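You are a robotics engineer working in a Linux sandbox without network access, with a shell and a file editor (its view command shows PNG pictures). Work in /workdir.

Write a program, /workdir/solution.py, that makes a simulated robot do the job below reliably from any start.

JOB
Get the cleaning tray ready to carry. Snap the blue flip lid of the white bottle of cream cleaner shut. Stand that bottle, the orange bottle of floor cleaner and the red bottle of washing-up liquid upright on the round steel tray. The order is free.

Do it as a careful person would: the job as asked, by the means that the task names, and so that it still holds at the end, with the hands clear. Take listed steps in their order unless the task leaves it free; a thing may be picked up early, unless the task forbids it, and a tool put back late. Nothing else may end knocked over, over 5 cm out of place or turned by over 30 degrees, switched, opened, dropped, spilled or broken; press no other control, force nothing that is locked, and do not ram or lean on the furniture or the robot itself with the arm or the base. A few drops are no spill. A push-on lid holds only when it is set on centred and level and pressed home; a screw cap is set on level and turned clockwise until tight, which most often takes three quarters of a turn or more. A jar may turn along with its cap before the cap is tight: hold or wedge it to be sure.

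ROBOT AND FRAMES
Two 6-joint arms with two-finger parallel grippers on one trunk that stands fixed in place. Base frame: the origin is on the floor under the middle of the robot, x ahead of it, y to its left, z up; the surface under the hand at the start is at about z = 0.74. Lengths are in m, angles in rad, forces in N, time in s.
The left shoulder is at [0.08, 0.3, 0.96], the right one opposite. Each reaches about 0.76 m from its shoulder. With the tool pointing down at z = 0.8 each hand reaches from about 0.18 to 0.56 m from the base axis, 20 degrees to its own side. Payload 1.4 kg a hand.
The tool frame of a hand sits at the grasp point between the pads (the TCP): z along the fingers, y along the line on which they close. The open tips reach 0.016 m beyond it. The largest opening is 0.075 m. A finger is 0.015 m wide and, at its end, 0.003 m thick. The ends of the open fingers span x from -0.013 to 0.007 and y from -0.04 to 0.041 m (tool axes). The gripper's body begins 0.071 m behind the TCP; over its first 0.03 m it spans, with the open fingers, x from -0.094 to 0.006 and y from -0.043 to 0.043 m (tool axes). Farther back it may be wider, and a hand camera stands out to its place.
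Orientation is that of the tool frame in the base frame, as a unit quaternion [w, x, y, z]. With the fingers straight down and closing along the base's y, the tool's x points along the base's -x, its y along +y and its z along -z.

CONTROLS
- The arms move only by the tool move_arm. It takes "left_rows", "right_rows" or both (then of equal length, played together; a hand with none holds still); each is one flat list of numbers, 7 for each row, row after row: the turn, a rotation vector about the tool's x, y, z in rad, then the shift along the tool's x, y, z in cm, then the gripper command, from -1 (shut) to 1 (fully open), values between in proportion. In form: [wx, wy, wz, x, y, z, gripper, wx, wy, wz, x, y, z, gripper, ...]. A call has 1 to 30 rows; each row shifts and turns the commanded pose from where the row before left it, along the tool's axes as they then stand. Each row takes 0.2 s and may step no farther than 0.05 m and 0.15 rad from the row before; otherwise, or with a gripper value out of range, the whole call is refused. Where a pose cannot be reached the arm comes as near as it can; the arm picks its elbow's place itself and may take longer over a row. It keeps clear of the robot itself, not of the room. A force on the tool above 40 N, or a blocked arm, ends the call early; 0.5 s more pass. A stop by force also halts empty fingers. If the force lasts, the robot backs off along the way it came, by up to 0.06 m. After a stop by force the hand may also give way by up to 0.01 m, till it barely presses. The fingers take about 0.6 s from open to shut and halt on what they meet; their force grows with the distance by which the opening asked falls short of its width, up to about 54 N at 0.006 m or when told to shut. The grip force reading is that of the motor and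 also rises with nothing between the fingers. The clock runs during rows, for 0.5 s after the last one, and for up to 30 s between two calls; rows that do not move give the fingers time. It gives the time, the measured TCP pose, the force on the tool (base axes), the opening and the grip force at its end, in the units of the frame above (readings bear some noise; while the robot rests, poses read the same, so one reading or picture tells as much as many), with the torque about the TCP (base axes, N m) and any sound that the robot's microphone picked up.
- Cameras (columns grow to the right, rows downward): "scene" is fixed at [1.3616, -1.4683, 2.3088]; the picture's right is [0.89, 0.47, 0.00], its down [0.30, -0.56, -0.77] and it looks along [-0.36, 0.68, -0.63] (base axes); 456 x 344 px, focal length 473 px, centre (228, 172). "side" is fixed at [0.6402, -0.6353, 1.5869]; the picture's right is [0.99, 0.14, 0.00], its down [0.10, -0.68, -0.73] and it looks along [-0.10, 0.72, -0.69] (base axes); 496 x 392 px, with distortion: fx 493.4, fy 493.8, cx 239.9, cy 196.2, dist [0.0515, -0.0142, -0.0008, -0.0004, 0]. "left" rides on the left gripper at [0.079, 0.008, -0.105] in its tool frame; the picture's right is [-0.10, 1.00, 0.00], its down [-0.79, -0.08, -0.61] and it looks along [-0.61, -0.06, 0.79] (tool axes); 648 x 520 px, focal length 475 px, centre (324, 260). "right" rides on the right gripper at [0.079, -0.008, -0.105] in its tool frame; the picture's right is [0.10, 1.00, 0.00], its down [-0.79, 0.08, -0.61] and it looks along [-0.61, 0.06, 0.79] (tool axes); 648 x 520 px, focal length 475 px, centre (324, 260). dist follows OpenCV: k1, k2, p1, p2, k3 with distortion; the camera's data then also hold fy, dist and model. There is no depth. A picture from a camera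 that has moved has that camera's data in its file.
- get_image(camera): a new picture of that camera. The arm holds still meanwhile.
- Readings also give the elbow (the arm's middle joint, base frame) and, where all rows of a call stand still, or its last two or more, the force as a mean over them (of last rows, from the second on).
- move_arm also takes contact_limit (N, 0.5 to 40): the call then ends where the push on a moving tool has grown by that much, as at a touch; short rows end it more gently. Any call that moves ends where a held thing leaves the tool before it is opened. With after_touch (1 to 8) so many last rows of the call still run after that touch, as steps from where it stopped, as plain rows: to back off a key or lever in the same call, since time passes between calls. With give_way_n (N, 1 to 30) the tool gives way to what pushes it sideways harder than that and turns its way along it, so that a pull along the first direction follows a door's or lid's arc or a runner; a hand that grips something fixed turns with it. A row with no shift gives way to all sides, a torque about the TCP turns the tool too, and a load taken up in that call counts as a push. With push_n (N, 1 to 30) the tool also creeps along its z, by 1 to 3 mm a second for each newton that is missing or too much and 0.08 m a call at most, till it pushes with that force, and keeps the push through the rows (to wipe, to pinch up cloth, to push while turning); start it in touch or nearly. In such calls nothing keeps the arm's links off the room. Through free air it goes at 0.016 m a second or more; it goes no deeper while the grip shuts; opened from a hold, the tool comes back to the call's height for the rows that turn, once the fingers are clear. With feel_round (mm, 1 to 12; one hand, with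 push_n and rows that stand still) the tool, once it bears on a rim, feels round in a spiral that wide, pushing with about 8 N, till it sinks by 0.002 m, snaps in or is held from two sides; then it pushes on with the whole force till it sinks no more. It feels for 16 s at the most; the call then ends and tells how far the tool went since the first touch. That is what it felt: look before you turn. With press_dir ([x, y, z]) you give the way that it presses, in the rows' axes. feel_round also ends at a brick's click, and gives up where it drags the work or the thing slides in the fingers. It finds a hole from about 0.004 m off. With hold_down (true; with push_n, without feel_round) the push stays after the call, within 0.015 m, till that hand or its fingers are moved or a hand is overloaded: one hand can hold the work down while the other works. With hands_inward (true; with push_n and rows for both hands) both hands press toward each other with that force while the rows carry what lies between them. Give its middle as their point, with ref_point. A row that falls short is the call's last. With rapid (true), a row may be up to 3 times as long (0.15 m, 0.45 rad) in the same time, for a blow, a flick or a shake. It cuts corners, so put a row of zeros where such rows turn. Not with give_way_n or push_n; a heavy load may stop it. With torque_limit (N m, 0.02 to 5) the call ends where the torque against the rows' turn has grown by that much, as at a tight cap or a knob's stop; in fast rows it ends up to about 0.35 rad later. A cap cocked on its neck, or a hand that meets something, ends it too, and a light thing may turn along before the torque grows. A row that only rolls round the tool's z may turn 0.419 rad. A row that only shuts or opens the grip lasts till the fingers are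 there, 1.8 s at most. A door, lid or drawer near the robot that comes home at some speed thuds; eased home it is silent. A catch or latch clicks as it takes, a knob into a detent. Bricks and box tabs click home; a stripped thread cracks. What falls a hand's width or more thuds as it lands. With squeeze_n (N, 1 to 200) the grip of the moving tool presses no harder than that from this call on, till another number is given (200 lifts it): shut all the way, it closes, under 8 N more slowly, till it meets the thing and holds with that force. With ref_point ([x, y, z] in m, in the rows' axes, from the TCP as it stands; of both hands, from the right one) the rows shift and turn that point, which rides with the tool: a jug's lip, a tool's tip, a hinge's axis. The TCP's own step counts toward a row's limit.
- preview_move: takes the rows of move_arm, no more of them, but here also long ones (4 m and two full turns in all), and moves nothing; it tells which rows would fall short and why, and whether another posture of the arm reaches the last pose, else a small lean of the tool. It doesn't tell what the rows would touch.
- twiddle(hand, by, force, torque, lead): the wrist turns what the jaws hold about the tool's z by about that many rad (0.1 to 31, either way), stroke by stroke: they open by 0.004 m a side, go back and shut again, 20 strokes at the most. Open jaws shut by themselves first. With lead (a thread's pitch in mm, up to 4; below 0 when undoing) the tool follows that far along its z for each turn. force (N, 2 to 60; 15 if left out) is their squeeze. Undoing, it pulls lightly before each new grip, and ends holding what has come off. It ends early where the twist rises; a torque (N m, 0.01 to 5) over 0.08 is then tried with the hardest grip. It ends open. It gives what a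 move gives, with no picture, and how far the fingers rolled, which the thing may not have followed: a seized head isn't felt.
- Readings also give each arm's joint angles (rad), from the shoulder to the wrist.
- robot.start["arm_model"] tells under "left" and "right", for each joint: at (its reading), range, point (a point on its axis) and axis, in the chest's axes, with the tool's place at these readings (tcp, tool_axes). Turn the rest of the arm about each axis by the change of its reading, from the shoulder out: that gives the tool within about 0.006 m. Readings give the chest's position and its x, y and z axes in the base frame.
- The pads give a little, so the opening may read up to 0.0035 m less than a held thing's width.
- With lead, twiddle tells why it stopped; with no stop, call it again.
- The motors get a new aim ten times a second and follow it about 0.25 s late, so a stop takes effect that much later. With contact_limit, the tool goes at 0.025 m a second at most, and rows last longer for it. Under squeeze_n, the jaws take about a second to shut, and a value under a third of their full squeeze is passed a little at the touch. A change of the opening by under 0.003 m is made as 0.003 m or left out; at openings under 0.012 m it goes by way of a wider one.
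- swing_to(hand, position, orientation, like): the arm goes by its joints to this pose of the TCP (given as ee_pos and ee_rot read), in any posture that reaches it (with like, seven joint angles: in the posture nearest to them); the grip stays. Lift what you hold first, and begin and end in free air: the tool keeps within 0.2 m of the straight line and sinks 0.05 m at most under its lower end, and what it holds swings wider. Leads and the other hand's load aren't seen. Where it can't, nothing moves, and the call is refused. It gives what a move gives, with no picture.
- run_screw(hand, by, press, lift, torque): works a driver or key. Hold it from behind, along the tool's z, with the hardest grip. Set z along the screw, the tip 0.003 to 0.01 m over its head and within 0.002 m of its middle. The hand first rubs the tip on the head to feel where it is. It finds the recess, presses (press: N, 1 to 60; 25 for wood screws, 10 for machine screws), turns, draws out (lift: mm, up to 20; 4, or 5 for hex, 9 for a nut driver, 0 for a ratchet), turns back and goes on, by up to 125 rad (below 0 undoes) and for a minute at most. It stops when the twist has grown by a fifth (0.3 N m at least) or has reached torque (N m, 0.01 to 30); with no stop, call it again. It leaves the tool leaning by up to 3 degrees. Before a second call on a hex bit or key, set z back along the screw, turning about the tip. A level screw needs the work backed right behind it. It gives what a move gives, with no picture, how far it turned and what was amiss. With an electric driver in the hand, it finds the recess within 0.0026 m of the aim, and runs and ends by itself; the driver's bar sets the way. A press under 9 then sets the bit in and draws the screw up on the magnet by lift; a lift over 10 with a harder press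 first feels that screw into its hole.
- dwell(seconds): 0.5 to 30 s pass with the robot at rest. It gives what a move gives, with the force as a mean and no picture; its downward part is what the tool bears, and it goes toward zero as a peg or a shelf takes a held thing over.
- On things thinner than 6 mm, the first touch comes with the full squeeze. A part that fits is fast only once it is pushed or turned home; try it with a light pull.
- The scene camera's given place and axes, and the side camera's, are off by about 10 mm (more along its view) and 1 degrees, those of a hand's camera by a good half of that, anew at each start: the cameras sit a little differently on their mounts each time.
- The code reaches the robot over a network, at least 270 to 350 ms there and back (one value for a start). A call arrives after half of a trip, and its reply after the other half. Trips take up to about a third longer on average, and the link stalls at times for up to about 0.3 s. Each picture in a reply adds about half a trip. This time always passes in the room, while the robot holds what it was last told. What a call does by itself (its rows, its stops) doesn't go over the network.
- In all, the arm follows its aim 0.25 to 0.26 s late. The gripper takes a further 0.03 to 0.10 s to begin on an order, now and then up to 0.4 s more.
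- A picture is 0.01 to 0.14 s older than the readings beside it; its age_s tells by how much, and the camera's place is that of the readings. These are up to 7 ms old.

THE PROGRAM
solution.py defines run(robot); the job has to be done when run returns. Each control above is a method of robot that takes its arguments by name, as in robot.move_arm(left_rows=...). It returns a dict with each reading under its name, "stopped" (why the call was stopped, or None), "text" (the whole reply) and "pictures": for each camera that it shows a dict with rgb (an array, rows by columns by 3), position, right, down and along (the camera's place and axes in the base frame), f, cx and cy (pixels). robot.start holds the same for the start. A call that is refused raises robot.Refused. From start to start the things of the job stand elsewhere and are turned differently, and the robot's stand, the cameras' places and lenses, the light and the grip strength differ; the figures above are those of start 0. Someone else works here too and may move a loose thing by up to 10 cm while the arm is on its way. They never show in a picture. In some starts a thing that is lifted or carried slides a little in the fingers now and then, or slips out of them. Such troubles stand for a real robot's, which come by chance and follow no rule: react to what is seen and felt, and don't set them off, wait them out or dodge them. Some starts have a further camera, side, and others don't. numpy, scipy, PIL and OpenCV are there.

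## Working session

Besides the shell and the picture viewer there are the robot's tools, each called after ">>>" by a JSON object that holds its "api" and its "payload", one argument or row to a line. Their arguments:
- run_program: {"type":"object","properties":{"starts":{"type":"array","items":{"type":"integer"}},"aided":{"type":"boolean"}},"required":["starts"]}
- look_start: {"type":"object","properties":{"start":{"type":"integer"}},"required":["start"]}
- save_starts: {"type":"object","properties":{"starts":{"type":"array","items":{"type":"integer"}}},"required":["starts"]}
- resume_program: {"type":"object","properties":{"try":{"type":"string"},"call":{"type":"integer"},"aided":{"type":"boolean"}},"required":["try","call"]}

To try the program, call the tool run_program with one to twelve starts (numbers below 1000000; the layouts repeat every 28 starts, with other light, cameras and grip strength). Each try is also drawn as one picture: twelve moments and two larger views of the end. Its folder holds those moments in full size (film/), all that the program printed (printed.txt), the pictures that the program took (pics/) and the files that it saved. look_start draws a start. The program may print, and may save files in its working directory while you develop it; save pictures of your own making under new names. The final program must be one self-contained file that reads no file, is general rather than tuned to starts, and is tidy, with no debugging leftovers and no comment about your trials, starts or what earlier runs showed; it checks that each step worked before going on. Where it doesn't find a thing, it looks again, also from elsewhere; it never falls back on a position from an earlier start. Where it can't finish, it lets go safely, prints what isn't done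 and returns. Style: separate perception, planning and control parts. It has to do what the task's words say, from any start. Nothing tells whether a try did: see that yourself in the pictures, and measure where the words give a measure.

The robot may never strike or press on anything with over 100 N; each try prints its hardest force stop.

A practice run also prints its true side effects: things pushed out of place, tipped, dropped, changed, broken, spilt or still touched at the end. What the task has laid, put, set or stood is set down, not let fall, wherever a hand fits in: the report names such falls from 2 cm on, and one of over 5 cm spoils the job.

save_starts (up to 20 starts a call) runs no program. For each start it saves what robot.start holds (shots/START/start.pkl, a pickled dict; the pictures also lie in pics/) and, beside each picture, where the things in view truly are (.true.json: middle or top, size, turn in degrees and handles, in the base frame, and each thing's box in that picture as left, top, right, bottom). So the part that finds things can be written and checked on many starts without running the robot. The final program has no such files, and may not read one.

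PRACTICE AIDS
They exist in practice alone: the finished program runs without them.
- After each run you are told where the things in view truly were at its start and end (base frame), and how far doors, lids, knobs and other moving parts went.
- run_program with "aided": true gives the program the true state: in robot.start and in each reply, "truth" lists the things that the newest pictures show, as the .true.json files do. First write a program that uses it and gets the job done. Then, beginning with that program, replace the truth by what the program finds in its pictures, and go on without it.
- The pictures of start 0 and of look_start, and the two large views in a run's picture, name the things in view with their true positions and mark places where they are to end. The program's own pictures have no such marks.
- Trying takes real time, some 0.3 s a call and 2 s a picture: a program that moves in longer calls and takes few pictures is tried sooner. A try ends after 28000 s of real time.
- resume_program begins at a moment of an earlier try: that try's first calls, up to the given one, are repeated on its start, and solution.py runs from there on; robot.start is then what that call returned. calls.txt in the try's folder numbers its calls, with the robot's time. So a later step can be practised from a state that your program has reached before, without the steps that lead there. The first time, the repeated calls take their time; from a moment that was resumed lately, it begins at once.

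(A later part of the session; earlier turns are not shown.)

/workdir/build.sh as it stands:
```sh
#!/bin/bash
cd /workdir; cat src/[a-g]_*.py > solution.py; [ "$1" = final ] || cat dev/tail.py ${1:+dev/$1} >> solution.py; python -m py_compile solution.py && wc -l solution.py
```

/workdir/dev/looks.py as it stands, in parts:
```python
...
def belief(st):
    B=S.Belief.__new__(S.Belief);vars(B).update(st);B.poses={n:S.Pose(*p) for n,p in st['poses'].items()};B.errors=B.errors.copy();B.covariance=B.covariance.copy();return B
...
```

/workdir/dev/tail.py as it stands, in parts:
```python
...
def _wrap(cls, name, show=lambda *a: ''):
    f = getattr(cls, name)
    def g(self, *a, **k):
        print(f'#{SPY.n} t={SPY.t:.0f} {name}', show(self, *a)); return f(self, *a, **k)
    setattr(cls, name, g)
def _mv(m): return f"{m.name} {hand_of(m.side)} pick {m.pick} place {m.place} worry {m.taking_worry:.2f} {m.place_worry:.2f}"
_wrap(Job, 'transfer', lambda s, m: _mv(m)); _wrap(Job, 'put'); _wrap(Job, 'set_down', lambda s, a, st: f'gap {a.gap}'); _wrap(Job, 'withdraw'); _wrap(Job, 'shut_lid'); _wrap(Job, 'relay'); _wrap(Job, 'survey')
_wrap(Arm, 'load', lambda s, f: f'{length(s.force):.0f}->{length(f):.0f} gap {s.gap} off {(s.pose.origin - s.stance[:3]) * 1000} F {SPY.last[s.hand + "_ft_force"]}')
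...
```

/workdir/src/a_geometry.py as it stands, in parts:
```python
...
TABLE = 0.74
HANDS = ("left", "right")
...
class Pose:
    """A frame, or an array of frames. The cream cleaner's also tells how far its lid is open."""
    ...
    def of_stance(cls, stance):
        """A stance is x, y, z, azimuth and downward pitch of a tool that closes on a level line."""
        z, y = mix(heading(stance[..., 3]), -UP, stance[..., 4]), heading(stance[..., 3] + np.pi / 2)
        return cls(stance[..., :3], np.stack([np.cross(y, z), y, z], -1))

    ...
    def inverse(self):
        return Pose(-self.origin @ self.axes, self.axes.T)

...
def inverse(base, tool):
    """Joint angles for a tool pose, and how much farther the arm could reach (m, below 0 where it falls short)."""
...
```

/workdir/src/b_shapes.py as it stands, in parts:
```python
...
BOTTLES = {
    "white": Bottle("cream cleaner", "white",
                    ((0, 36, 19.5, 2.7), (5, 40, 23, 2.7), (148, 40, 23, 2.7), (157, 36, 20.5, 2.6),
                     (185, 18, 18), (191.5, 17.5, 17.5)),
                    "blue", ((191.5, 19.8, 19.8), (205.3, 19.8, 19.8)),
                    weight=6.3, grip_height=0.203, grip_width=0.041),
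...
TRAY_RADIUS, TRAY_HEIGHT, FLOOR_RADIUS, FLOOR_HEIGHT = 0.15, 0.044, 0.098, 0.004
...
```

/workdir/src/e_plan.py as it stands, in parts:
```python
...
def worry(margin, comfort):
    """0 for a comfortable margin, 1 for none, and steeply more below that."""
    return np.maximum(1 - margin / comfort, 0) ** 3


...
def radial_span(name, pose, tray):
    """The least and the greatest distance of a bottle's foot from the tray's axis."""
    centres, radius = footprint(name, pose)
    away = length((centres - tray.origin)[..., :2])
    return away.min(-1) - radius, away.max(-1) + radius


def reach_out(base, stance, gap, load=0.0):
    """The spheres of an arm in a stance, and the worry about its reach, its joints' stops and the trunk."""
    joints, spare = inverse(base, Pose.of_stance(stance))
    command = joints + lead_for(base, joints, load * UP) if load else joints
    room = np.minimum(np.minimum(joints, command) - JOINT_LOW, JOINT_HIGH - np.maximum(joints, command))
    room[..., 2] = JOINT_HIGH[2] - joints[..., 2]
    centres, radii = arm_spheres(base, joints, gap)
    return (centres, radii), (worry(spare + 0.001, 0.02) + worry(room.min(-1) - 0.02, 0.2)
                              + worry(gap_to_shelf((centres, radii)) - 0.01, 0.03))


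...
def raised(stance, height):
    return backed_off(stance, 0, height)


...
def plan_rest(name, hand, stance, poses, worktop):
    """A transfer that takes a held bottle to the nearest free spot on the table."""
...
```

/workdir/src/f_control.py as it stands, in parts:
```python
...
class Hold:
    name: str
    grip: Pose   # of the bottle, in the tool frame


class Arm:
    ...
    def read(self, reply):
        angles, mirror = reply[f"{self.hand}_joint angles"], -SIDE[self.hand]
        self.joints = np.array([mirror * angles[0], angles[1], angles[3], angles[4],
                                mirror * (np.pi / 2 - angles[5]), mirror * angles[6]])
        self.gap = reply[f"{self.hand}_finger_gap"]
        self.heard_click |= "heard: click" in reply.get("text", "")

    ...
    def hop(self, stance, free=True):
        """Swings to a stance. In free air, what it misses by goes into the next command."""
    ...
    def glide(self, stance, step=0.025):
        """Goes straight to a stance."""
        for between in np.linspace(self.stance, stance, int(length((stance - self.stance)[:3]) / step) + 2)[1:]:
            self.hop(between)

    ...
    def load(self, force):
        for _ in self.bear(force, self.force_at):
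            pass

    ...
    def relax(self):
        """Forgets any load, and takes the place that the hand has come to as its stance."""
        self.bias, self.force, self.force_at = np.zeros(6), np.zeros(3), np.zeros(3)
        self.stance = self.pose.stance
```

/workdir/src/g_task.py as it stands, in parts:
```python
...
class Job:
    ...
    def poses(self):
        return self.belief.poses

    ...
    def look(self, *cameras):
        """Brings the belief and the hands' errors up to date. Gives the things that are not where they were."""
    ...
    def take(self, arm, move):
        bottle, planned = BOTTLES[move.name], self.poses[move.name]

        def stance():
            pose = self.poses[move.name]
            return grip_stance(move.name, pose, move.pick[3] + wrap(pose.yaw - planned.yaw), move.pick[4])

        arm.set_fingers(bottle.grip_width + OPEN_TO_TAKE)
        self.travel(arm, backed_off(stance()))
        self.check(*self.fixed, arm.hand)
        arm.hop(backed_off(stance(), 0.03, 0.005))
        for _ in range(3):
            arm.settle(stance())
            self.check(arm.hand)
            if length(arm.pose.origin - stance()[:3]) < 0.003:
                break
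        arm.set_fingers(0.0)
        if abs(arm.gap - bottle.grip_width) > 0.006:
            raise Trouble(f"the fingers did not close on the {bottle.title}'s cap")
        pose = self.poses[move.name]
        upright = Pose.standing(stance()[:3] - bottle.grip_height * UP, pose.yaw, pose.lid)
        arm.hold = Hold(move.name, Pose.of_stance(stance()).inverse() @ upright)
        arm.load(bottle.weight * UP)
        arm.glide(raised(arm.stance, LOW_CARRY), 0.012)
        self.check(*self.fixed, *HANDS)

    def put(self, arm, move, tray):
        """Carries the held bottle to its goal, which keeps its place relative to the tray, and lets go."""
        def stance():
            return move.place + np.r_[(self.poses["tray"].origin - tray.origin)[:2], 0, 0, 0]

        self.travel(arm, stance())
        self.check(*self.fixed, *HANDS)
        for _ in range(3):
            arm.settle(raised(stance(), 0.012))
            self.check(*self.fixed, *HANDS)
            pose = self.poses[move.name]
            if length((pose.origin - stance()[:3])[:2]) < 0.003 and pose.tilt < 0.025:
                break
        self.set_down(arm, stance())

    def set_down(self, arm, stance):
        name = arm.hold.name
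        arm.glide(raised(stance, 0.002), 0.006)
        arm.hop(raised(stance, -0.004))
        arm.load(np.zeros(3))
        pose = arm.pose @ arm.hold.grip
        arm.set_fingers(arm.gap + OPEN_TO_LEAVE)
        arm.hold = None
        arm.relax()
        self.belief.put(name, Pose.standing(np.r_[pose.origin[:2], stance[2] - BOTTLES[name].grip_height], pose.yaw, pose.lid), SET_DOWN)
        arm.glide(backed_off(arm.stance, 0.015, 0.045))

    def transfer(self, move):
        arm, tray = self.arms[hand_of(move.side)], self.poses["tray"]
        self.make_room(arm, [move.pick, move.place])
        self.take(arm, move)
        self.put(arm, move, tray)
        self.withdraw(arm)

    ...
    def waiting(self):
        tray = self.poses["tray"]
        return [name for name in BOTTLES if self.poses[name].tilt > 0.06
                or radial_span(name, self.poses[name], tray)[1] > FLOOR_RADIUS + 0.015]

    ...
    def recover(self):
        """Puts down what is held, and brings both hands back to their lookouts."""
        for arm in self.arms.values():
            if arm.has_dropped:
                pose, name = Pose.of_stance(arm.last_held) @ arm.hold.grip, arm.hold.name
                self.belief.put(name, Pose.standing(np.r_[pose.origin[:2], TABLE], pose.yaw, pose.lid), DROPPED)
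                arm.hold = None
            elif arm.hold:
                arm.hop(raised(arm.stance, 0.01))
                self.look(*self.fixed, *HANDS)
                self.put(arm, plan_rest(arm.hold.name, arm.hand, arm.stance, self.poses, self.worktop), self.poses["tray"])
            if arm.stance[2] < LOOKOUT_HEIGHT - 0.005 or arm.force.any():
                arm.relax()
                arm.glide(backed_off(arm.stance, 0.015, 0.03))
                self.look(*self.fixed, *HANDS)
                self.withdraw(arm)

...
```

```bash
cd /workdir && python - <<'E'
p='src/e_plan.py';s=open(p).read()
s=s.replace('''def reach_out(base''','''def ground_under(name, pose, tray):
    """The height of the table or of the tray's floor under a bottle; None if it is over the tray's wall."""
    nearest, farthest = radial_span(name, pose, tray)
    return TABLE if nearest > TRAY_RADIUS else TABLE + FLOOR_HEIGHT if farthest < FLOOR_RADIUS + 0.015 else None


def reach_out(base''')
s=s.replace("(worry(spare + 0.001, 0.02) + worry(room","(worry(spare + 0.001, 0.02 + 0.00012 * max(load, 0) ** 2) + worry(room")
open(p,'w').write(s)
p='src/g_task.py';s=open(p).read()
s=s.replace('''        self.set_down(arm, stance())

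    def set_down(self, arm, stance):
        name = arm.hold.name
        arm.glide(raised(stance, 0.002), 0.006)
        arm.hop(raised(stance, -0.004))
        arm.load(np.zeros(3))
        pose = arm.pose @ arm.hold.grip
''','''        arm.glide(raised(stance(), 0.002), 0.006)
        arm.hop(raised(stance(), -0.004))
        self.let_go(arm, move.goal.origin[2])

    def let_go(self, arm, ground):
        """Hands the bottle's weight over to the ground, opens and draws back."""
        arm.load(np.zeros(3))
        name, pose = arm.hold.name, arm.pose @ arm.hold.grip
''')
s=s.replace("np.r_[pose.origin[:2], stance[2] - BOTTLES[name].grip_height], pose.yaw","np.r_[pose.origin[:2], ground], pose.yaw")
s=s.replace('''                arm.hop(raised(arm.stance, 0.01))
                self.look(*self.fixed, *HANDS)
                self.put(arm, plan_rest(arm.hold.name, arm.hand, arm.stance, self.poses, self.worktop), self.poses["tray"])
''','''                self.put_away(arm)
''')
s=s.replace('''    def transfer(self, move):''','''    def put_away(self, arm):
        """Stands the held bottle where it has come down already, or else on the nearest free spot of the table."""
        self.look(*self.fixed, *HANDS)
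        name, tray = arm.hold.name, self.poses["tray"]
        pose = self.poses[name]
        ground = ground_under(name, pose, tray)
        if ground is not None and pose.origin[2] < ground + 0.005 and pose.tilt < 0.08:
            arm.relax()
            return self.let_go(arm, ground)
        arm.stance = np.r_[arm.stance[:4], arm.hold.pitch]
        self.put(arm, plan_rest(name, arm.hand, arm.stance, self.poses, self.worktop), tray)

    def transfer(self, move):''')
s=s.replace("Hold(move.name, Pose.of_stance(stance()).inverse() @ upright)","Hold(move.name, Pose.of_stance(stance()).inverse() @ upright, move.pick[4])")
s=s.replace('''        return [name for name in BOTTLES if self.poses[name].tilt > 0.06
                or radial_span(name, self.poses[name], tray)[1] > FLOOR_RADIUS + 0.015]''','''        return [name for name in BOTTLES if name in self.belief.lost or self.poses[name].tilt > 0.06
                or ground_under(name, self.poses[name], tray) != TABLE + FLOOR_HEIGHT]''')
open(p,'w').write(s)
p='src/f_control.py';s=open(p).read()
s=s.replace('''    grip: Pose   # of the bottle, in the tool frame
''','''    grip: Pose     # of the bottle, in the tool frame
    pitch: float   # of the tool while the bottle is upright
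''')
open(p,'w').write(s)
p='dev/tail.py';s=open(p).read()
s=s.replace("_wrap(Job, 'set_down', lambda s, a, st: f'gap {a.gap}')","_wrap(Job, 'put_away')")
open(p,'w').write(s)
E
./build.sh; cd dev; ./par.sh t20.py '[1,2,5,7,11,18,22,23]' | cut -c1-90;  ./par.sh mock.py "[(1,[slip(22)]),(8,[shove('tray',200,(-.06,.06))])]" 2>&1 | tail -12 | cut -c1-600
```

```text
1723 solution.py
001 ['Done.'] relays 1 clear 12 strain 0.38 elbow 0.65 lift 66 hops 189 19s
002 ['Done.'] relays 0 clear 11 strain 0.38 elbow 0.63 lift 66 hops 157 14s
005 ['Done.'] relays 0 clear 12 strain 0.38 elbow 0.72 lift 66 hops 151 14s
007 ['Done.'] relays 1 clear 12 strain 0.38 elbow 0.67 lift 66 hops 184 18s
011 ['Done.'] relays 0 clear 9 strain 0.38 elbow 0.69 lift 66 hops 155 14s
018 ['Done.'] relays 0 clear 11 strain 0.38 elbow 0.61 lift 66 hops 150 14s
022 ['Done.'] relays 1 clear 9 strain 0.38 elbow 0.67 lift 66 hops 191 18s
023 ['Done.'] relays 0 clear 13 strain 0.38 elbow 0.64 lift 66 hops 155 14s
01 OK calls 573 [(199, 'slip white')] ['203 Trouble: the bottle slipped out.', '573 Done.'] 65s
08 OK calls 560 [(200, 'moved tray')] ['206 Trouble: not where it was: tray.', '560 Done.'] 62s
```

>>> {"api": "run_program", "payload": {
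  "starts": [13,14,15,16,17,18,19,20,21,23,24,25],
  "aided": true
}}

```text
start 13: the program ran to its end; ended at 422 s after 413 calls; force stops 0; side effects: none; picture: runs/028_start13/film.png
truly, at the start (base frame, m): cream cleaner flip lid middle [0.497, 0.124, 0.964], turned to 110.0 degrees (shut 0.0, open 150.0); cream cleaner middle [0.479, 0.1, 0.843], turned -37.0 degrees; round tray middle [0.685, 0.443, 0.763], turned -100.0 degrees; cleaner bottle middle [0.409, 0.2, 0.864], turned 57.0 degrees; washing-up liquid middle [0.369, 0.496, 0.852], turned 105.0 degrees; lid middle [0.409, 0.2, 0.979], turned 57.0 degrees
truly, at the end (base frame, m): cream cleaner flip lid middle [0.663, 0.494, 0.954], turned to -0.0 degrees (shut 0.0, open 150.0); cream cleaner middle [0.663, 0.494, 0.847], turned 16.0 degrees; round tray middle [0.685, 0.443, 0.763], turned -100.0 degrees; cleaner bottle middle [0.738, 0.448, 0.868], turned 69.0 degrees; washing-up liquid middle [0.655, 0.405, 0.856], turned 87.0 degrees; lid middle [0.738, 0.448, 0.983], turned 69.0 degrees
truly, parts that move: cream cleaner flip lid turns from 0 (shut) to 150 (open) degrees: 110 at the start, -0 to 110 on the way, -0 at the end
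Done.
calls 413 cpu 54

start 14: the program ran to its end; ended at 552 s after 510 calls; force stops 0; side effects: none; picture: runs/028_start14/film.png
truly, at the start (base frame, m): cream cleaner flip lid middle [0.535, 0.047, 0.964], turned to 110.0 degrees (shut 0.0, open 150.0); cream cleaner middle [0.553, 0.023, 0.843], turned 36.0 degrees; round tray middle [0.691, 0.296, 0.763], turned 93.0 degrees; cleaner bottle middle [0.326, 0.121, 0.864], turned -2.0 degrees; washing-up liquid middle [0.177, 0.505, 0.852], turned 137.0 degrees; lid middle [0.326, 0.121, 0.979], turned -2.0 degrees
truly, at the end (base frame, m): cream cleaner flip lid middle [0.553, 0.022, 0.95], turned to -0.0 degrees (shut 0.0, open 150.0); cream cleaner middle [0.553, 0.023, 0.843], turned 36.0 degrees; round tray middle [0.691, 0.296, 0.763], turned 93.0 degrees; cleaner bottle middle [0.708, 0.247, 0.868], turned 17.0 degrees; washing-up liquid middle [0.177, 0.505, 0.852], turned 137.0 degrees
truly, parts that move: cream cleaner flip lid turns from 0 (shut) to 150 (open) degrees: 110 at the start, -0 to 110 on the way, -0 at the end
Trouble: the left arm refused a move: it found no way there; nothing moved.
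Trouble: the left arm refused a move: it found no way there; nothing moved.
Trouble: the left arm refused a move: it found no way there; nothing moved.
Trouble: the left arm refused a move: it found no way there; nothing moved.
Trouble: the left arm refused a move: it found no way there; nothing moved.
Trouble: the left arm refused a move: it found no way there; nothing moved.
Trouble: the left arm refused a move: it found no way there; nothing moved.
Trouble: the left arm refused a move: it found no way there; nothing moved.
Trouble: the left arm refused a move: it found no way there; nothing moved.
Not done: the cream cleaner does not stand on the tray; the washing-up liquid does not stand on the tray.
calls 510 cpu 84

start 15: the program ran to its end; ended at 568 s after 557 calls; force stops 0; side effects: none; picture: runs/028_start15/film.png
truly, at the start (base frame, m): cream cleaner flip lid middle [0.524, -0.166, 0.964], turned to 110.0 degrees (shut 0.0, open 150.0); cream cleaner middle [0.494, -0.162, 0.843], turned -98.0 degrees; round tray middle [0.735, 0.138, 0.763], turned 90.0 degrees; cleaner bottle middle [0.511, 0.184, 0.864], turned -96.0 degrees; washing-up liquid middle [0.354, 0.29, 0.852], turned -174.0 degrees; lid middle [0.511, 0.184, 0.979], turned -96.0 degrees
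truly, at the end (base frame, m): cream cleaner flip lid middle [0.697, 0.168, 0.954], turned to -0.0 degrees (shut 0.0, open 150.0); cream cleaner middle [0.697, 0.168, 0.847], turned -84.0 degrees; round tray middle [0.735, 0.138, 0.763], turned 90.0 degrees; cleaner bottle middle [0.774, 0.163, 0.868], turned -84.0 degrees; washing-up liquid middle [0.354, 0.29, 0.852], turned -174.0 degrees
truly, parts that move: cream cleaner flip lid turns from 0 (shut) to 150 (open) degrees: 110 at the start, 0 to 110 on the way, -0 at the end
Trouble: the left arm refused a move: it found no way there; nothing moved.
Trouble: the left arm refused a move: it found no way there; nothing moved.
Trouble: the left arm refused a move: it found no way there; nothing moved.
Trouble: the left arm refused a move: it found no way there; nothing moved.
Trouble: the left arm refused a move: it found no way there; nothing moved.
Trouble: the left arm refused a move: it found no way there; nothing moved.
Trouble: the left arm refused a move: it found no way there; nothing moved.
Trouble: the left arm refused a move: it found no way there; nothing moved.
Not done: the washing-up liquid does not stand on the tray.
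calls 557 cpu 71

start 16: the program ran to its end; ended at 642 s after 581 calls; force stops 0; side effects: none; picture: runs/028_start16/film.png
truly, at the start (base frame, m): cream cleaner flip lid middle [0.641, -0.187, 0.964], turned to 110.0 degrees (shut 0.0, open 150.0); cream cleaner middle [0.629, -0.158, 0.843], turned -158.0 degrees; round tray middle [0.79, 0.081, 0.763], turned -137.0 degrees; cleaner bottle middle [0.484, 0.068, 0.864], turned 73.0 degrees; washing-up liquid middle [0.473, 0.24, 0.852], turned -14.0 degrees; lid middle [0.484, 0.068, 0.979], turned 73.0 degrees
truly, at the end (base frame, m): cream cleaner flip lid middle [0.731, 0.109, 0.954], turned to -0.0 degrees (shut 0.0, open 150.0); cream cleaner middle [0.731, 0.109, 0.847], turned -116.0 degrees; round tray middle [0.79, 0.081, 0.763], turned -137.0 degrees; cleaner bottle middle [0.77, 0.045, 0.868], turned 32.0 degrees; washing-up liquid middle [0.8, 0.137, 0.856], turned -64.0 degrees
truly, parts that move: cream cleaner flip lid turns from 0 (shut) to 150 (open) degrees: 110 at the start, -0 to 110 on the way, -0 at the end
Trouble: the bottle slipped out.
Done.
calls 581 cpu 70

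start 17: the program ran to its end; ended at 484 s after 475 calls; force stops 0; side effects: none; picture: runs/028_start17/film.png
truly, at the start (base frame, m): cream cleaner flip lid middle [0.529, -0.136, 0.964], turned to 110.0 degrees (shut 0.0, open 150.0); cream cleaner middle [0.499, -0.13, 0.843], turned -101.0 degrees; round tray middle [0.761, -0.027, 0.763], turned 128.0 degrees; cleaner bottle middle [0.315, 0.217, 0.864], turned -180.0 degrees; washing-up liquid middle [0.361, 0.304, 0.852], turned 176.0 degrees; lid middle [0.315, 0.217, 0.979], turned -180.0 degrees
truly, at the end (base frame, m): cream cleaner flip lid middle [0.705, -0.05, 0.954], turned to -0.0 degrees (shut 0.0, open 150.0); cream cleaner middle [0.705, -0.049, 0.847], turned -70.0 degrees; round tray middle [0.761, -0.027, 0.763], turned 128.0 degrees; cleaner bottle middle [0.75, 0.027, 0.868], turned 176.0 degrees; washing-up liquid middle [0.772, -0.068, 0.856], turned 95.0 degrees
truly, parts that move: cream cleaner flip lid turns from 0 (shut) to 150 (open) degrees: 110 at the start, -0 to 110 on the way, -0 at the end
Done.
calls 475 cpu 57

start 18: the program ran to its end; ended at 525 s after 497 calls; force stops 0; side effects: none; picture: runs/028_start18/film.png
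truly, at the start (base frame, m): cream cleaner flip lid middle [0.493, -0.076, 0.964], turned to 110.0 degrees (shut 0.0, open 150.0); cream cleaner middle [0.52, -0.062, 0.843], turned 118.0 degrees; round tray middle [0.788, -0.034, 0.763], turned -75.0 degrees; cleaner bottle middle [0.524, 0.08, 0.864], turned 98.0 degrees; washing-up liquid middle [0.507, 0.21, 0.852], turned 1.0 degrees; lid middle [0.524, 0.08, 0.979], turned 98.0 degrees
truly, at the end (base frame, m): cream cleaner flip lid middle [0.779, 0.03, 0.954], turned to -0.0 degrees (shut 0.0, open 150.0); cream cleaner middle [0.779, 0.03, 0.847], turned -170.0 degrees; round tray middle [0.788, -0.034, 0.763], turned -75.0 degrees; cleaner bottle middle [0.783, -0.072, 0.868], turned 77.0 degrees; washing-up liquid middle [0.722, -0.033, 0.856], turned -94.0 degrees
truly, parts that move: cream cleaner flip lid turns from 0 (shut) to 150 (open) degrees: 110 at the start, -0 to 110 on the way, -0 at the end
Trouble: the bottle slipped out.
Trouble: the left arm met with resistance.
Done.
calls 497 cpu 63

start 19: the program ran to its end; ended at 689 s after 667 calls; force stops 0; side effects: none; picture: runs/028_start19/film.png
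truly, at the start (base frame, m): cream cleaner flip lid middle [0.521, -0.136, 0.964], turned to 110.0 degrees (shut 0.0, open 150.0); cream cleaner middle [0.491, -0.139, 0.843], turned -84.0 degrees; round tray middle [0.741, -0.042, 0.763], turned -63.0 degrees; cleaner bottle middle [0.464, 0.233, 0.864], turned 157.0 degrees; washing-up liquid middle [0.664, 0.298, 0.852], turned 25.0 degrees; lid middle [0.464, 0.233, 0.979], turned 157.0 degrees
truly, at the end (base frame, m): cream cleaner flip lid middle [0.754, 0.006, 0.954], turned to -0.0 degrees (shut 0.0, open 150.0); cream cleaner middle [0.754, 0.006, 0.847], turned -57.0 degrees; round tray middle [0.741, -0.042, 0.763], turned -63.0 degrees; cleaner bottle middle [0.464, 0.233, 0.864], turned 157.0 degrees; washing-up liquid middle [0.684, -0.024, 0.857], turned 76.0 degrees; lid middle [0.464, 0.233, 0.979], turned 157.0 degrees
truly, parts that move: cream cleaner flip lid turns from 0 (shut) to 150 (open) degrees: 110 at the start, 0 to 110 on the way, -0 at the end
Trouble: not where it was: orange.
Trouble: not where it was: orange.
Trouble: not where it was: orange.
Trouble: not where it was: orange.
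Not done: the floor cleaner does not stand on the tray.
calls 667 cpu 98

start 20: the program ran to its end; ended at 857 s after 797 calls; force stops 0; side effects: none; picture: runs/028_start20/film.png
truly, at the start (base frame, m): cream cleaner flip lid middle [0.662, -0.178, 0.964], turned to 110.0 degrees (shut 0.0, open 150.0); cream cleaner middle [0.632, -0.173, 0.843], turned -100.0 degrees; round tray middle [0.666, 0.223, 0.763], turned -27.0 degrees; cleaner bottle middle [0.482, -0.075, 0.864], turned -55.0 degrees; washing-up liquid middle [0.457, 0.085, 0.852], turned -25.0 degrees; lid middle [0.482, -0.075, 0.979], turned -55.0 degrees
truly, at the end (base frame, m): cream cleaner flip lid middle [0.589, -0.025, 0.952], turned to 5.2 degrees (shut 0.0, open 150.0); cream cleaner middle [0.589, -0.025, 0.843], turned -13.0 degrees; round tray middle [0.666, 0.223, 0.763], turned -27.0 degrees; cleaner bottle middle [0.482, -0.075, 0.864], turned -55.0 degrees; washing-up liquid middle [0.457, 0.085, 0.852], turned -25.0 degrees; lid middle [0.482, -0.075, 0.979], turned -55.0 degrees
truly, parts that move: cream cleaner flip lid turns from 0 (shut) to 150 (open) degrees: 110 at the start, 3.8 to 110.1 on the way, 5.2 at the end
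Not done: the cream cleaner's lid is not shut; the cream cleaner does not stand on the tray; the floor cleaner does not stand on the tray; the washing-up liquid does not stand on the tray.
calls 797 cpu 74

start 21: the program ran to its end; ended at 812 s after 776 calls; force stops 1, the hardest at 40 N; side effects: none; picture: runs/028_start21/film.png
truly, at the start (base frame, m): cream cleaner flip lid middle [0.537, -0.025, 0.964], turned to 110.0 degrees (shut 0.0, open 150.0); cream cleaner middle [0.523, 0.002, 0.843], turned -151.0 degrees; round tray middle [0.758, -0.238, 0.763], turned 70.0 degrees; cleaner bottle middle [0.668, 0.162, 0.864], turned 93.0 degrees; washing-up liquid middle [0.797, 0.135, 0.852], turned -46.0 degrees; lid middle [0.668, 0.162, 0.979], turned 93.0 degrees
truly, at the end (base frame, m): cream cleaner flip lid middle [0.792, -0.193, 0.954], turned to -0.0 degrees (shut 0.0, open 150.0); cream cleaner middle [0.792, -0.193, 0.847], turned 174.0 degrees; round tray middle [0.758, -0.238, 0.763], turned 69.0 degrees; cleaner bottle middle [0.762, -0.281, 0.868], turned 41.0 degrees; washing-up liquid middle [0.797, 0.135, 0.852], turned -46.0 degrees; lid middle [0.762, -0.281, 0.983], turned 41.0 degrees
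truly, parts that move: cream cleaner flip lid turns from 0 (shut) to 150 (open) degrees: 110 at the start, 0 to 110 on the way, -0 at the end
Trouble: the right arm met with resistance.
Trouble: not where it was: red.
Trouble: not where it was: red.
Trouble: not where it was: red.
Trouble: not where it was: red.
Trouble: not where it was: red.
Trouble: not where it was: red.
Trouble: not where it was: red.
Not done: the washing-up liquid does not stand on the tray.
calls 776 cpu 104

start 23: the program ran to its end; ended at 494 s after 484 calls; force stops 0; side effects: none; picture: runs/028_start23/film.png
truly, at the start (base frame, m): cream cleaner flip lid middle [0.509, -0.232, 0.964], turned to 110.0 degrees (shut 0.0, open 150.0); cream cleaner middle [0.479, -0.227, 0.843], turned -100.0 degrees; round tray middle [0.789, 0.03, 0.763], turned 106.0 degrees; cleaner bottle middle [0.49, 0.084, 0.864], turned -115.0 degrees; washing-up liquid middle [0.488, 0.303, 0.852], turned 7.0 degrees; lid middle [0.49, 0.084, 0.979], turned -115.0 degrees
truly, at the end (base frame, m): cream cleaner flip lid middle [0.773, -0.021, 0.954], turned to -0.0 degrees (shut 0.0, open 150.0); cream cleaner middle [0.773, -0.022, 0.847], turned -142.0 degrees; round tray middle [0.789, 0.03, 0.763], turned 106.0 degrees; cleaner bottle middle [0.784, 0.078, 0.868], turned -53.0 degrees; washing-up liquid middle [0.72, 0.031, 0.856], turned -90.0 degrees
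truly, parts that move: cream cleaner flip lid turns from 0 (shut) to 150 (open) degrees: 110 at the start, -0 to 110 on the way, -0 at the end
Done.
calls 484 cpu 59

start 24: the program ran to its end; ended at 740 s after 752 calls; force stops 0; side effects: none; picture: runs/028_start24/film.png
truly, at the start (base frame, m): cream cleaner flip lid middle [0.777, -0.272, 0.964], turned to 110.0 degrees (shut 0.0, open 150.0); cream cleaner middle [0.778, -0.242, 0.843], turned 178.0 degrees; round tray middle [0.798, 0.144, 0.763], turned 28.0 degrees; cleaner bottle middle [0.57, -0.105, 0.864], turned 84.0 degrees; washing-up liquid middle [0.383, 0.136, 0.852], turned 16.0 degrees; lid middle [0.57, -0.105, 0.979], turned 84.0 degrees
truly, at the end (base frame, m): cream cleaner flip lid middle [0.778, -0.242, 0.952], turned to 5.1 degrees (shut 0.0, open 150.0); cream cleaner middle [0.778, -0.242, 0.843], turned 178.0 degrees; round tray middle [0.798, 0.144, 0.763], turned 28.0 degrees; cleaner bottle middle [0.57, -0.105, 0.864], turned 84.0 degrees; washing-up liquid middle [0.383, 0.136, 0.852], turned 16.0 degrees; lid middle [0.57, -0.105, 0.979], turned 84.0 degrees
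truly, parts that move: cream cleaner flip lid turns from 0 (shut) to 150 (open) degrees: 110 at the start, 4.1 to 110 on the way, 5.1 at the end
Not done: the cream cleaner's lid is not shut; the cream cleaner does not stand on the tray; the floor cleaner does not stand on the tray; the washing-up liquid does not stand on the tray.
calls 752 cpu 66

start 25: the program ran to its end; ended at 683 s after 650 calls; force stops 0; side effects: washing up liquid tipped; washing up liquid was dropped, not set down; washing-up liquid was let fall 13 cm into its place; picture: runs/028_start25/film.png
truly, at the start (base frame, m): cream cleaner flip lid middle [0.426, -0.059, 0.964], turned to 110.0 degrees (shut 0.0, open 150.0); cream cleaner middle [0.433, -0.089, 0.843], turned 12.0 degrees; round tray middle [0.747, -0.165, 0.763], turned 28.0 degrees; cleaner bottle middle [0.598, 0.094, 0.864], turned 21.0 degrees; washing-up liquid middle [0.778, 0.277, 0.852], turned 118.0 degrees; lid middle [0.598, 0.094, 0.979], turned 21.0 degrees
truly, at the end (base frame, m): cream cleaner flip lid middle [0.775, -0.113, 0.954], turned to -0.0 degrees (shut 0.0, open 150.0); cream cleaner middle [0.775, -0.113, 0.847], turned -15.0 degrees; round tray middle [0.748, -0.165, 0.763], turned 28.0 degrees; cleaner bottle middle [0.756, -0.213, 0.868], turned 6.0 degrees; washing-up liquid middle [0.598, 0.131, 0.765], turned 11.0 degrees
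truly, parts that move: cream cleaner flip lid turns from 0 (shut) to 150 (open) degrees: 110 at the start, 0 to 110 on the way, -0 at the end
Trouble: the bottle slipped out.
Trouble: not where it was: red.
Trouble: not found: red.
Trouble: not found: red.
Not done: the washing-up liquid does not stand on the tray.
calls 650 cpu 91
```

```bash
cd /workdir && wc -l src/*.py && cat build.sh && cat rep.py && cat src/g_task.py
```

```text
  150 src/a_geometry.py
  112 src/b_shapes.py
  320 src/c_vision.py
  234 src/d_belief.py
  412 src/e_plan.py
  105 src/f_control.py
  307 src/g_task.py
 1640 total
#!/bin/bash
cd /workdir; cat src/[a-g]_*.py > solution.py; [ "$1" = final ] || cat dev/tail.py ${1:+dev/$1} >> solution.py; python -m py_compile solution.py && wc -l solution.py
"""rep.py run [from [to [things]]]: the dev log, with only some things' columns"""
import sys,glob,re
run=sys.argv[1];a=int(sys.argv[2]) if len(sys.argv)>2 else 0;b=int(sys.argv[3]) if len(sys.argv)>3 else 9999;th=sys.argv[4] if len(sys.argv)>4 else 'wort'
n=0
for l in open(glob.glob(f'/workdir/runs/{run}')[0]+'/log.txt'):
    l=l.rstrip();m=re.search(r'#(\d+)',l)
    if m:n=int(m.group(1))
    if not a<=n<=b: continue
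    if ' look ' in l:
        if th=='-':continue
        l=' | '.join(p for k,p in enumerate(l.split(' | ')) if k==0 or p[0] in th and p[1]==' ' or p.startswith('off') or '[\'' in p)
        l=re.sub(r' +\d+\.\ds$','',l)
    l=l.replace('(the readings are from after the stop)','').replace('; the commanded pose is now the measured one','').replace('the force on the tool passed its limit','force')
    print(l[:230])


# ======================================================================================
# The job
# ======================================================================================

SURVEY = (("right", -25), ("left", -45), ("left", -10), ("left", 25), ("left", 60), ("right", 10), ("right", 45))
SURVEY_SHIFTS = 0, -15, 15
SEARCH_AREA = (0.05, -0.7), (1.0, 0.9)
MOST_STEPS = 12


class Job:
    def __init__(self, robot):
        self.robot = robot
        self.arms = {hand: Arm(robot, hand) for hand in HANDS}
        self.fixed = tuple(camera for camera in robot.start["pictures"] if camera not in HANDS)
        self.belief = Belief(self.fixed)
        self.worktop, self.lid_shut, self.surveys = None, False, 0
        self.slots, self.relays = {}, dict.fromkeys(BOTTLES, 0)

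    @property
    def poses(self):
        return self.belief.poses

    # -- seeing

    def photograph(self, *cameras):
        reply = self.robot.dwell(seconds=0.5)
        for arm in self.arms.values():
            arm.read(reply)
        states = {hand: ArmState(arm.joints, arm.gap) for hand, arm in self.arms.items()}
        return [View(camera, self.robot.get_image(camera=camera)["pictures"][camera], states) for camera in cameras]

    def look(self, *cameras):
        """Brings the belief and the hands' errors up to date. Gives the things that are not where they were."""
        views = self.photograph(*cameras)
        holder = next((arm for arm in self.arms.values() if arm.hold), None)
        if holder and holder.has_dropped:
            raise Trouble("the bottle slipped out")
        held = holder.hold.name if holder else None
        if holder:
            self.belief.put(held, holder.pose @ holder.hold.grip, IN_HAND)
        before = dict(self.poses)
        self.belief.follow(views, held)
        for view in views:
            if view.camera in HANDS:
                self.arms[view.camera].seen_at(self.belief.tool_pose(view))
        if holder:
            holder.seen_at(self.poses[held] @ holder.hold.grip.inverse())
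        return [name for name, pose in self.poses.items() if name != held and
                (name in self.belief.lost or length(pose.origin - before[name].origin) > 0.012 or
                 name in BOTTLES and abs(wrap(pose.yaw - before[name].yaw)) > 0.25)]

    def check(self, *cameras):
        """Looks, and breaks the step off if the table is no longer as planned for."""
        moved = self.look(*cameras)
        if moved:
            raise Trouble(f"not where it was: {', '.join(moved)}")

    def survey(self, names, attempt):
        """Looks over the table from both hands' lookouts, from other ones at each attempt, and seeks the named things."""
        views = []
        for hand in HANDS:
            self.arms[hand].set_fingers(FULL_GAP)
        for hand, degrees in SURVEY:
            self.arms[hand].hop(lookout(hand, np.radians(degrees + SURVEY_SHIFTS[attempt % len(SURVEY_SHIFTS)])))
            views += self.photograph(hand, *(self.fixed if degrees == 60 else ()))
        for hand in HANDS:
            mount = find_mount([view for view in views if view.camera == hand])
            if mount is not None:
                self.belief.mounts[hand] = mount
        self.belief.discover(views, names, *SEARCH_AREA)

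    # -- moving about

    def rise(self, arm):
        """Lifts a hand straight up from where it starts, pointing down as steeply as its wrist allows."""
        for height in np.linspace(arm.stance[2], 1.07, 6)[1:]:
            stances = stance_at(np.r_[arm.stance[:2], height], arm.stance[3], np.radians(np.arange(90, 30, -2)))
            joints = inverse(arm.base, Pose.of_stance(stances))[0]
            arm.hop(stances[np.argmax(np.all((joints > JOINT_LOW + 0.03) & (joints < JOINT_HIGH - 0.03), 1))])

    def way(self, arm, goal):
        return Way(arm.hand, arm.gap, self.poses, self.arms[OTHER[arm.hand]].stance, self.worktop,
                   arm.hold and arm.hold.name).plan(arm.stance, goal)

    def travel(self, arm, goal):
        """Goes among the things, and keeps looking whether they are still where they were."""
        stances = self.way(arm, goal)
        for remaining, stance in zip(range(len(stances))[::-1], stances):
            arm.hop(stance)
            if remaining % 3 == 2:
                self.check(*self.fixed, *HANDS)

    def make_room(self, arm, stances):
        """Turns the other arm out of the way of these stances, and its camera toward them."""
        idle = self.arms[OTHER[arm.hand]]
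        idle.hop(plan_lookout(idle.hand, [stances[-1][:3]], [arm.stance, *stances]))

    def withdraw(self, arm):
        goal = plan_lookout(arm.hand, [pose.origin for pose in self.poses.values()], [self.arms[OTHER[arm.hand]].stance])
        for stance in self.way(arm, goal):
            arm.hop(stance)

    # -- handling bottles

    def take(self, arm, move):
        bottle, planned = BOTTLES[move.name], self.poses[move.name]

        def stance():
            pose = self.poses[move.name]
            return grip_stance(move.name, pose, move.pick[3] + wrap(pose.yaw - planned.yaw), move.pick[4])

        arm.set_fingers(bottle.grip_width + OPEN_TO_TAKE)
        self.travel(arm, backed_off(stance()))
        self.check(*self.fixed, arm.hand)
        arm.hop(backed_off(stance(), 0.03, 0.005))
        for _ in range(3):
            arm.settle(stance())
            self.check(arm.hand)
            if length(arm.pose.origin - stance()[:3]) < 0.003:
                break
        arm.set_fingers(0.0)
        if abs(arm.gap - bottle.grip_width) > 0.006:
            raise Trouble(f"the fingers did not close on the {bottle.title}'s cap")
        pose = self.poses[move.name]
        upright = Pose.standing(stance()[:3] - bottle.grip_height * UP, pose.yaw, pose.lid)
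        arm.hold = Hold(move.name, Pose.of_stance(stance()).inverse() @ upright, move.pick[4])
        arm.load(bottle.weight * UP)
        arm.glide(raised(arm.stance, LOW_CARRY), 0.012)
        self.check(*self.fixed, *HANDS)

    def put(self, arm, move, tray):
        """Carries the held bottle to its goal, which keeps its place relative to the tray, and lets go."""
        def stance():
            return move.place + np.r_[(self.poses["tray"].origin - tray.origin)[:2], 0, 0, 0]

        self.travel(arm, stance())
        self.check(*self.fixed, *HANDS)
        for _ in range(3):
            arm.settle(raised(stance(), 0.012))
            self.check(*self.fixed, *HANDS)
            pose = self.poses[move.name]
            if length((pose.origin - stance()[:3])[:2]) < 0.003 and pose.tilt < 0.025:
                break
        arm.glide(raised(stance(), 0.002), 0.006)
        arm.hop(raised(stance(), -0.004))
        self.let_go(arm, move.goal.origin[2])

    def let_go(self, arm, ground):
        """Hands the bottle's weight over to the ground, opens and draws back."""
        arm.load(np.zeros(3))
        name, pose = arm.hold.name, arm.pose @ arm.hold.grip
        arm.set_fingers(arm.gap + OPEN_TO_LEAVE)
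        arm.hold = None
        arm.relax()
        self.belief.put(name, Pose.standing(np.r_[pose.origin[:2], ground], pose.yaw, pose.lid), SET_DOWN)
        arm.glide(backed_off(arm.stance, 0.015, 0.045))

    def put_away(self, arm):
        """Stands the held bottle where it has come down already, or else on the nearest free spot of the table."""
        self.look(*self.fixed, *HANDS)
        name, tray = arm.hold.name, self.poses["tray"]
        pose = self.poses[name]
        ground = ground_under(name, pose, tray)
        if ground is not None and pose.origin[2] < ground + 0.005 and pose.tilt < 0.08:
            arm.relax()
            return self.let_go(arm, ground)
        arm.stance = np.r_[arm.stance[:4], arm.hold.pitch]
        self.put(arm, plan_rest(name, arm.hand, arm.stance, self.poses, self.worktop), tray)

    def transfer(self, move):
        arm, tray = self.arms[hand_of(move.side)], self.poses["tray"]
        self.make_room(arm, [move.pick, move.place])
        self.take(arm, move)
        self.put(arm, move, tray)
        self.withdraw(arm)

    def relay(self, name, next_step):
        self.relays[name] += 1
        move, cost = plan_relay(name, self.poses, self.worktop, next_step)
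        if move.taking_worry > 2:
            raise Trouble(f"no hand can take the {BOTTLES[name].title}")
        self.transfer(move)

    def deliver_next(self, waiting):
        self.slots, name, relayed, cost = plan_deliveries(self.poses, waiting, self.relays, self.slots)
        if relayed:
            self.relay(name, lambda poses: delivery(name, poses, self.slots[name]).taking_worry)
        else:
            self.transfer(delivery(name, self.poses, self.slots[name]))

    # -- the lid

    def see_lid(self, arm, expected):
        self.poses["white"] = replace(self.poses["white"], lid=min(self.poses["white"].lid, expected))
        self.belief.loosen("white", LID_MOVED)
        self.check(*self.fixed, arm.hand)

    def fold_lid(self, arm, stance):
        """Pushes the lid over as far as its catch. Goes back the same way if the bottle leans or the lid stays behind."""
        bottle, stroke = self.poses["white"], lid_stroke(self.poses["white"].lid)
        for step, (point, angle) in enumerate(stroke):
            arm.hop(stance(bottle.place(point)))
            if step % 5 == 0 and step or step == len(stroke) - 1:
                self.see_lid(arm, angle)
                if self.poses["white"].tilt > 0.045 or self.poses["white"].lid > angle + 0.4:
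                    for earlier, _ in stroke[step - 1::-1]:
                        arm.hop(stance(bottle.place(earlier)))
                    raise Trouble("the lid did not give way")

    def press_lid(self, arm):
        """Presses ever harder toward the bottle's foot, till the catch clicks."""
        toward_foot = self.poses["white"].origin - self.poses["white"].place(on_lid(0))
        start, pressing = arm.stance, arm.bear(HARDEST_PRESS * toward_foot / length(toward_foot), FINGERTIP, 2.0)
        while not arm.heard_click and length(arm.pose.origin - start[:3]) < 0.014 and next(pressing, None) is not None:
            pass
        arm.load(np.zeros(3))
        arm.relax()
        arm.glide(backed_off(arm.stance, 0.01, 0.03), 0.012)
        self.see_lid(arm, 0.0 if arm.heard_click else LID_CATCH)
        self.lid_shut = self.poses["white"].lid < (0.1 if arm.heard_click else 0.015)

    def shut_lid(self):
        hand, azimuth, pitch, cost = plan_press(self.poses)
        if cost > 0.6 + self.relays["white"]:
            return self.relay("white", lambda poses: np.minimum(*(pressing_worry(poses, side, 0.0, 0.75) for side in (-1, 1))))
        arm, angle = self.arms[hand], self.poses["white"].lid

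        def stance(point):
            return fingertip_stance(point, azimuth, pitch)

        above = stance(self.poses["white"].place(behind_lid(angle, up=0.035)))
        self.make_room(arm, [above])
        arm.set_fingers(0.0)
        self.travel(arm, above)
        self.check(*self.fixed, hand)
        arm.settle(stance(self.poses["white"].place(behind_lid(angle))))
        self.check(*self.fixed, hand)
        arm.heard_click = False
        self.fold_lid(arm, stance)
        self.press_lid(arm)
        self.withdraw(arm)

    # -- the whole

    def waiting(self):
        tray = self.poses["tray"]
        return [name for name in BOTTLES if name in self.belief.lost or self.poses[name].tilt > 0.06
                or ground_under(name, self.poses[name], tray) != TABLE + FLOOR_HEIGHT]

    def undone(self):
        todo = [] if self.lid_shut else ["the cream cleaner's lid is not shut"]
        if self.worktop is None:
            return todo + ["the bottles and the tray were not all found"]
        return todo + [f"the {BOTTLES[name].title} does not stand on the tray" for name in self.waiting()]

    def recover(self):
        """Puts down what is held, and brings both hands back to their lookouts."""
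        for arm in self.arms.values():
            if arm.has_dropped:
                pose, name = Pose.of_stance(arm.last_held) @ arm.hold.grip, arm.hold.name
                self.belief.put(name, Pose.standing(np.r_[pose.origin[:2], TABLE], pose.yaw, pose.lid), DROPPED)
                arm.hold = None
            elif arm.hold:
                self.put_away(arm)
            if arm.stance[2] < LOOKOUT_HEIGHT - 0.005 or arm.force.any():
                arm.relax()
                arm.glide(backed_off(arm.stance, 0.015, 0.03))
                self.look(*self.fixed, *HANDS)
                self.withdraw(arm)

    def step(self):
        """Does the next thing that is to be done."""
        if self.worktop is not None:
            self.recover()
            self.look(*self.fixed, *HANDS)
        if self.worktop is None or self.belief.lost:
            self.survey(THINGS if self.worktop is None else sorted(self.belief.lost), self.surveys)
            self.surveys += 1
            if self.belief.lost:
                raise Trouble(f"not found: {', '.join(sorted(self.belief.lost))}")
            self.worktop = self.worktop or Worktop(self.poses)
        elif not self.lid_shut:
            self.shut_lid()
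        elif self.waiting():
            self.deliver_next(self.waiting())
        else:
            return True

    def do(self):
        for arm in self.arms.values():
            self.rise(arm)
        for _ in range(MOST_STEPS):
            try:
                if self.step():
                    return print("Done.")
            except Trouble as trouble:
                print(f"Trouble: {trouble}.")
                if self.surveys > 3:
                    break
        print(f"Not done: {'; '.join(self.undone())}.")


def run(robot):
    Job(robot).do()
```

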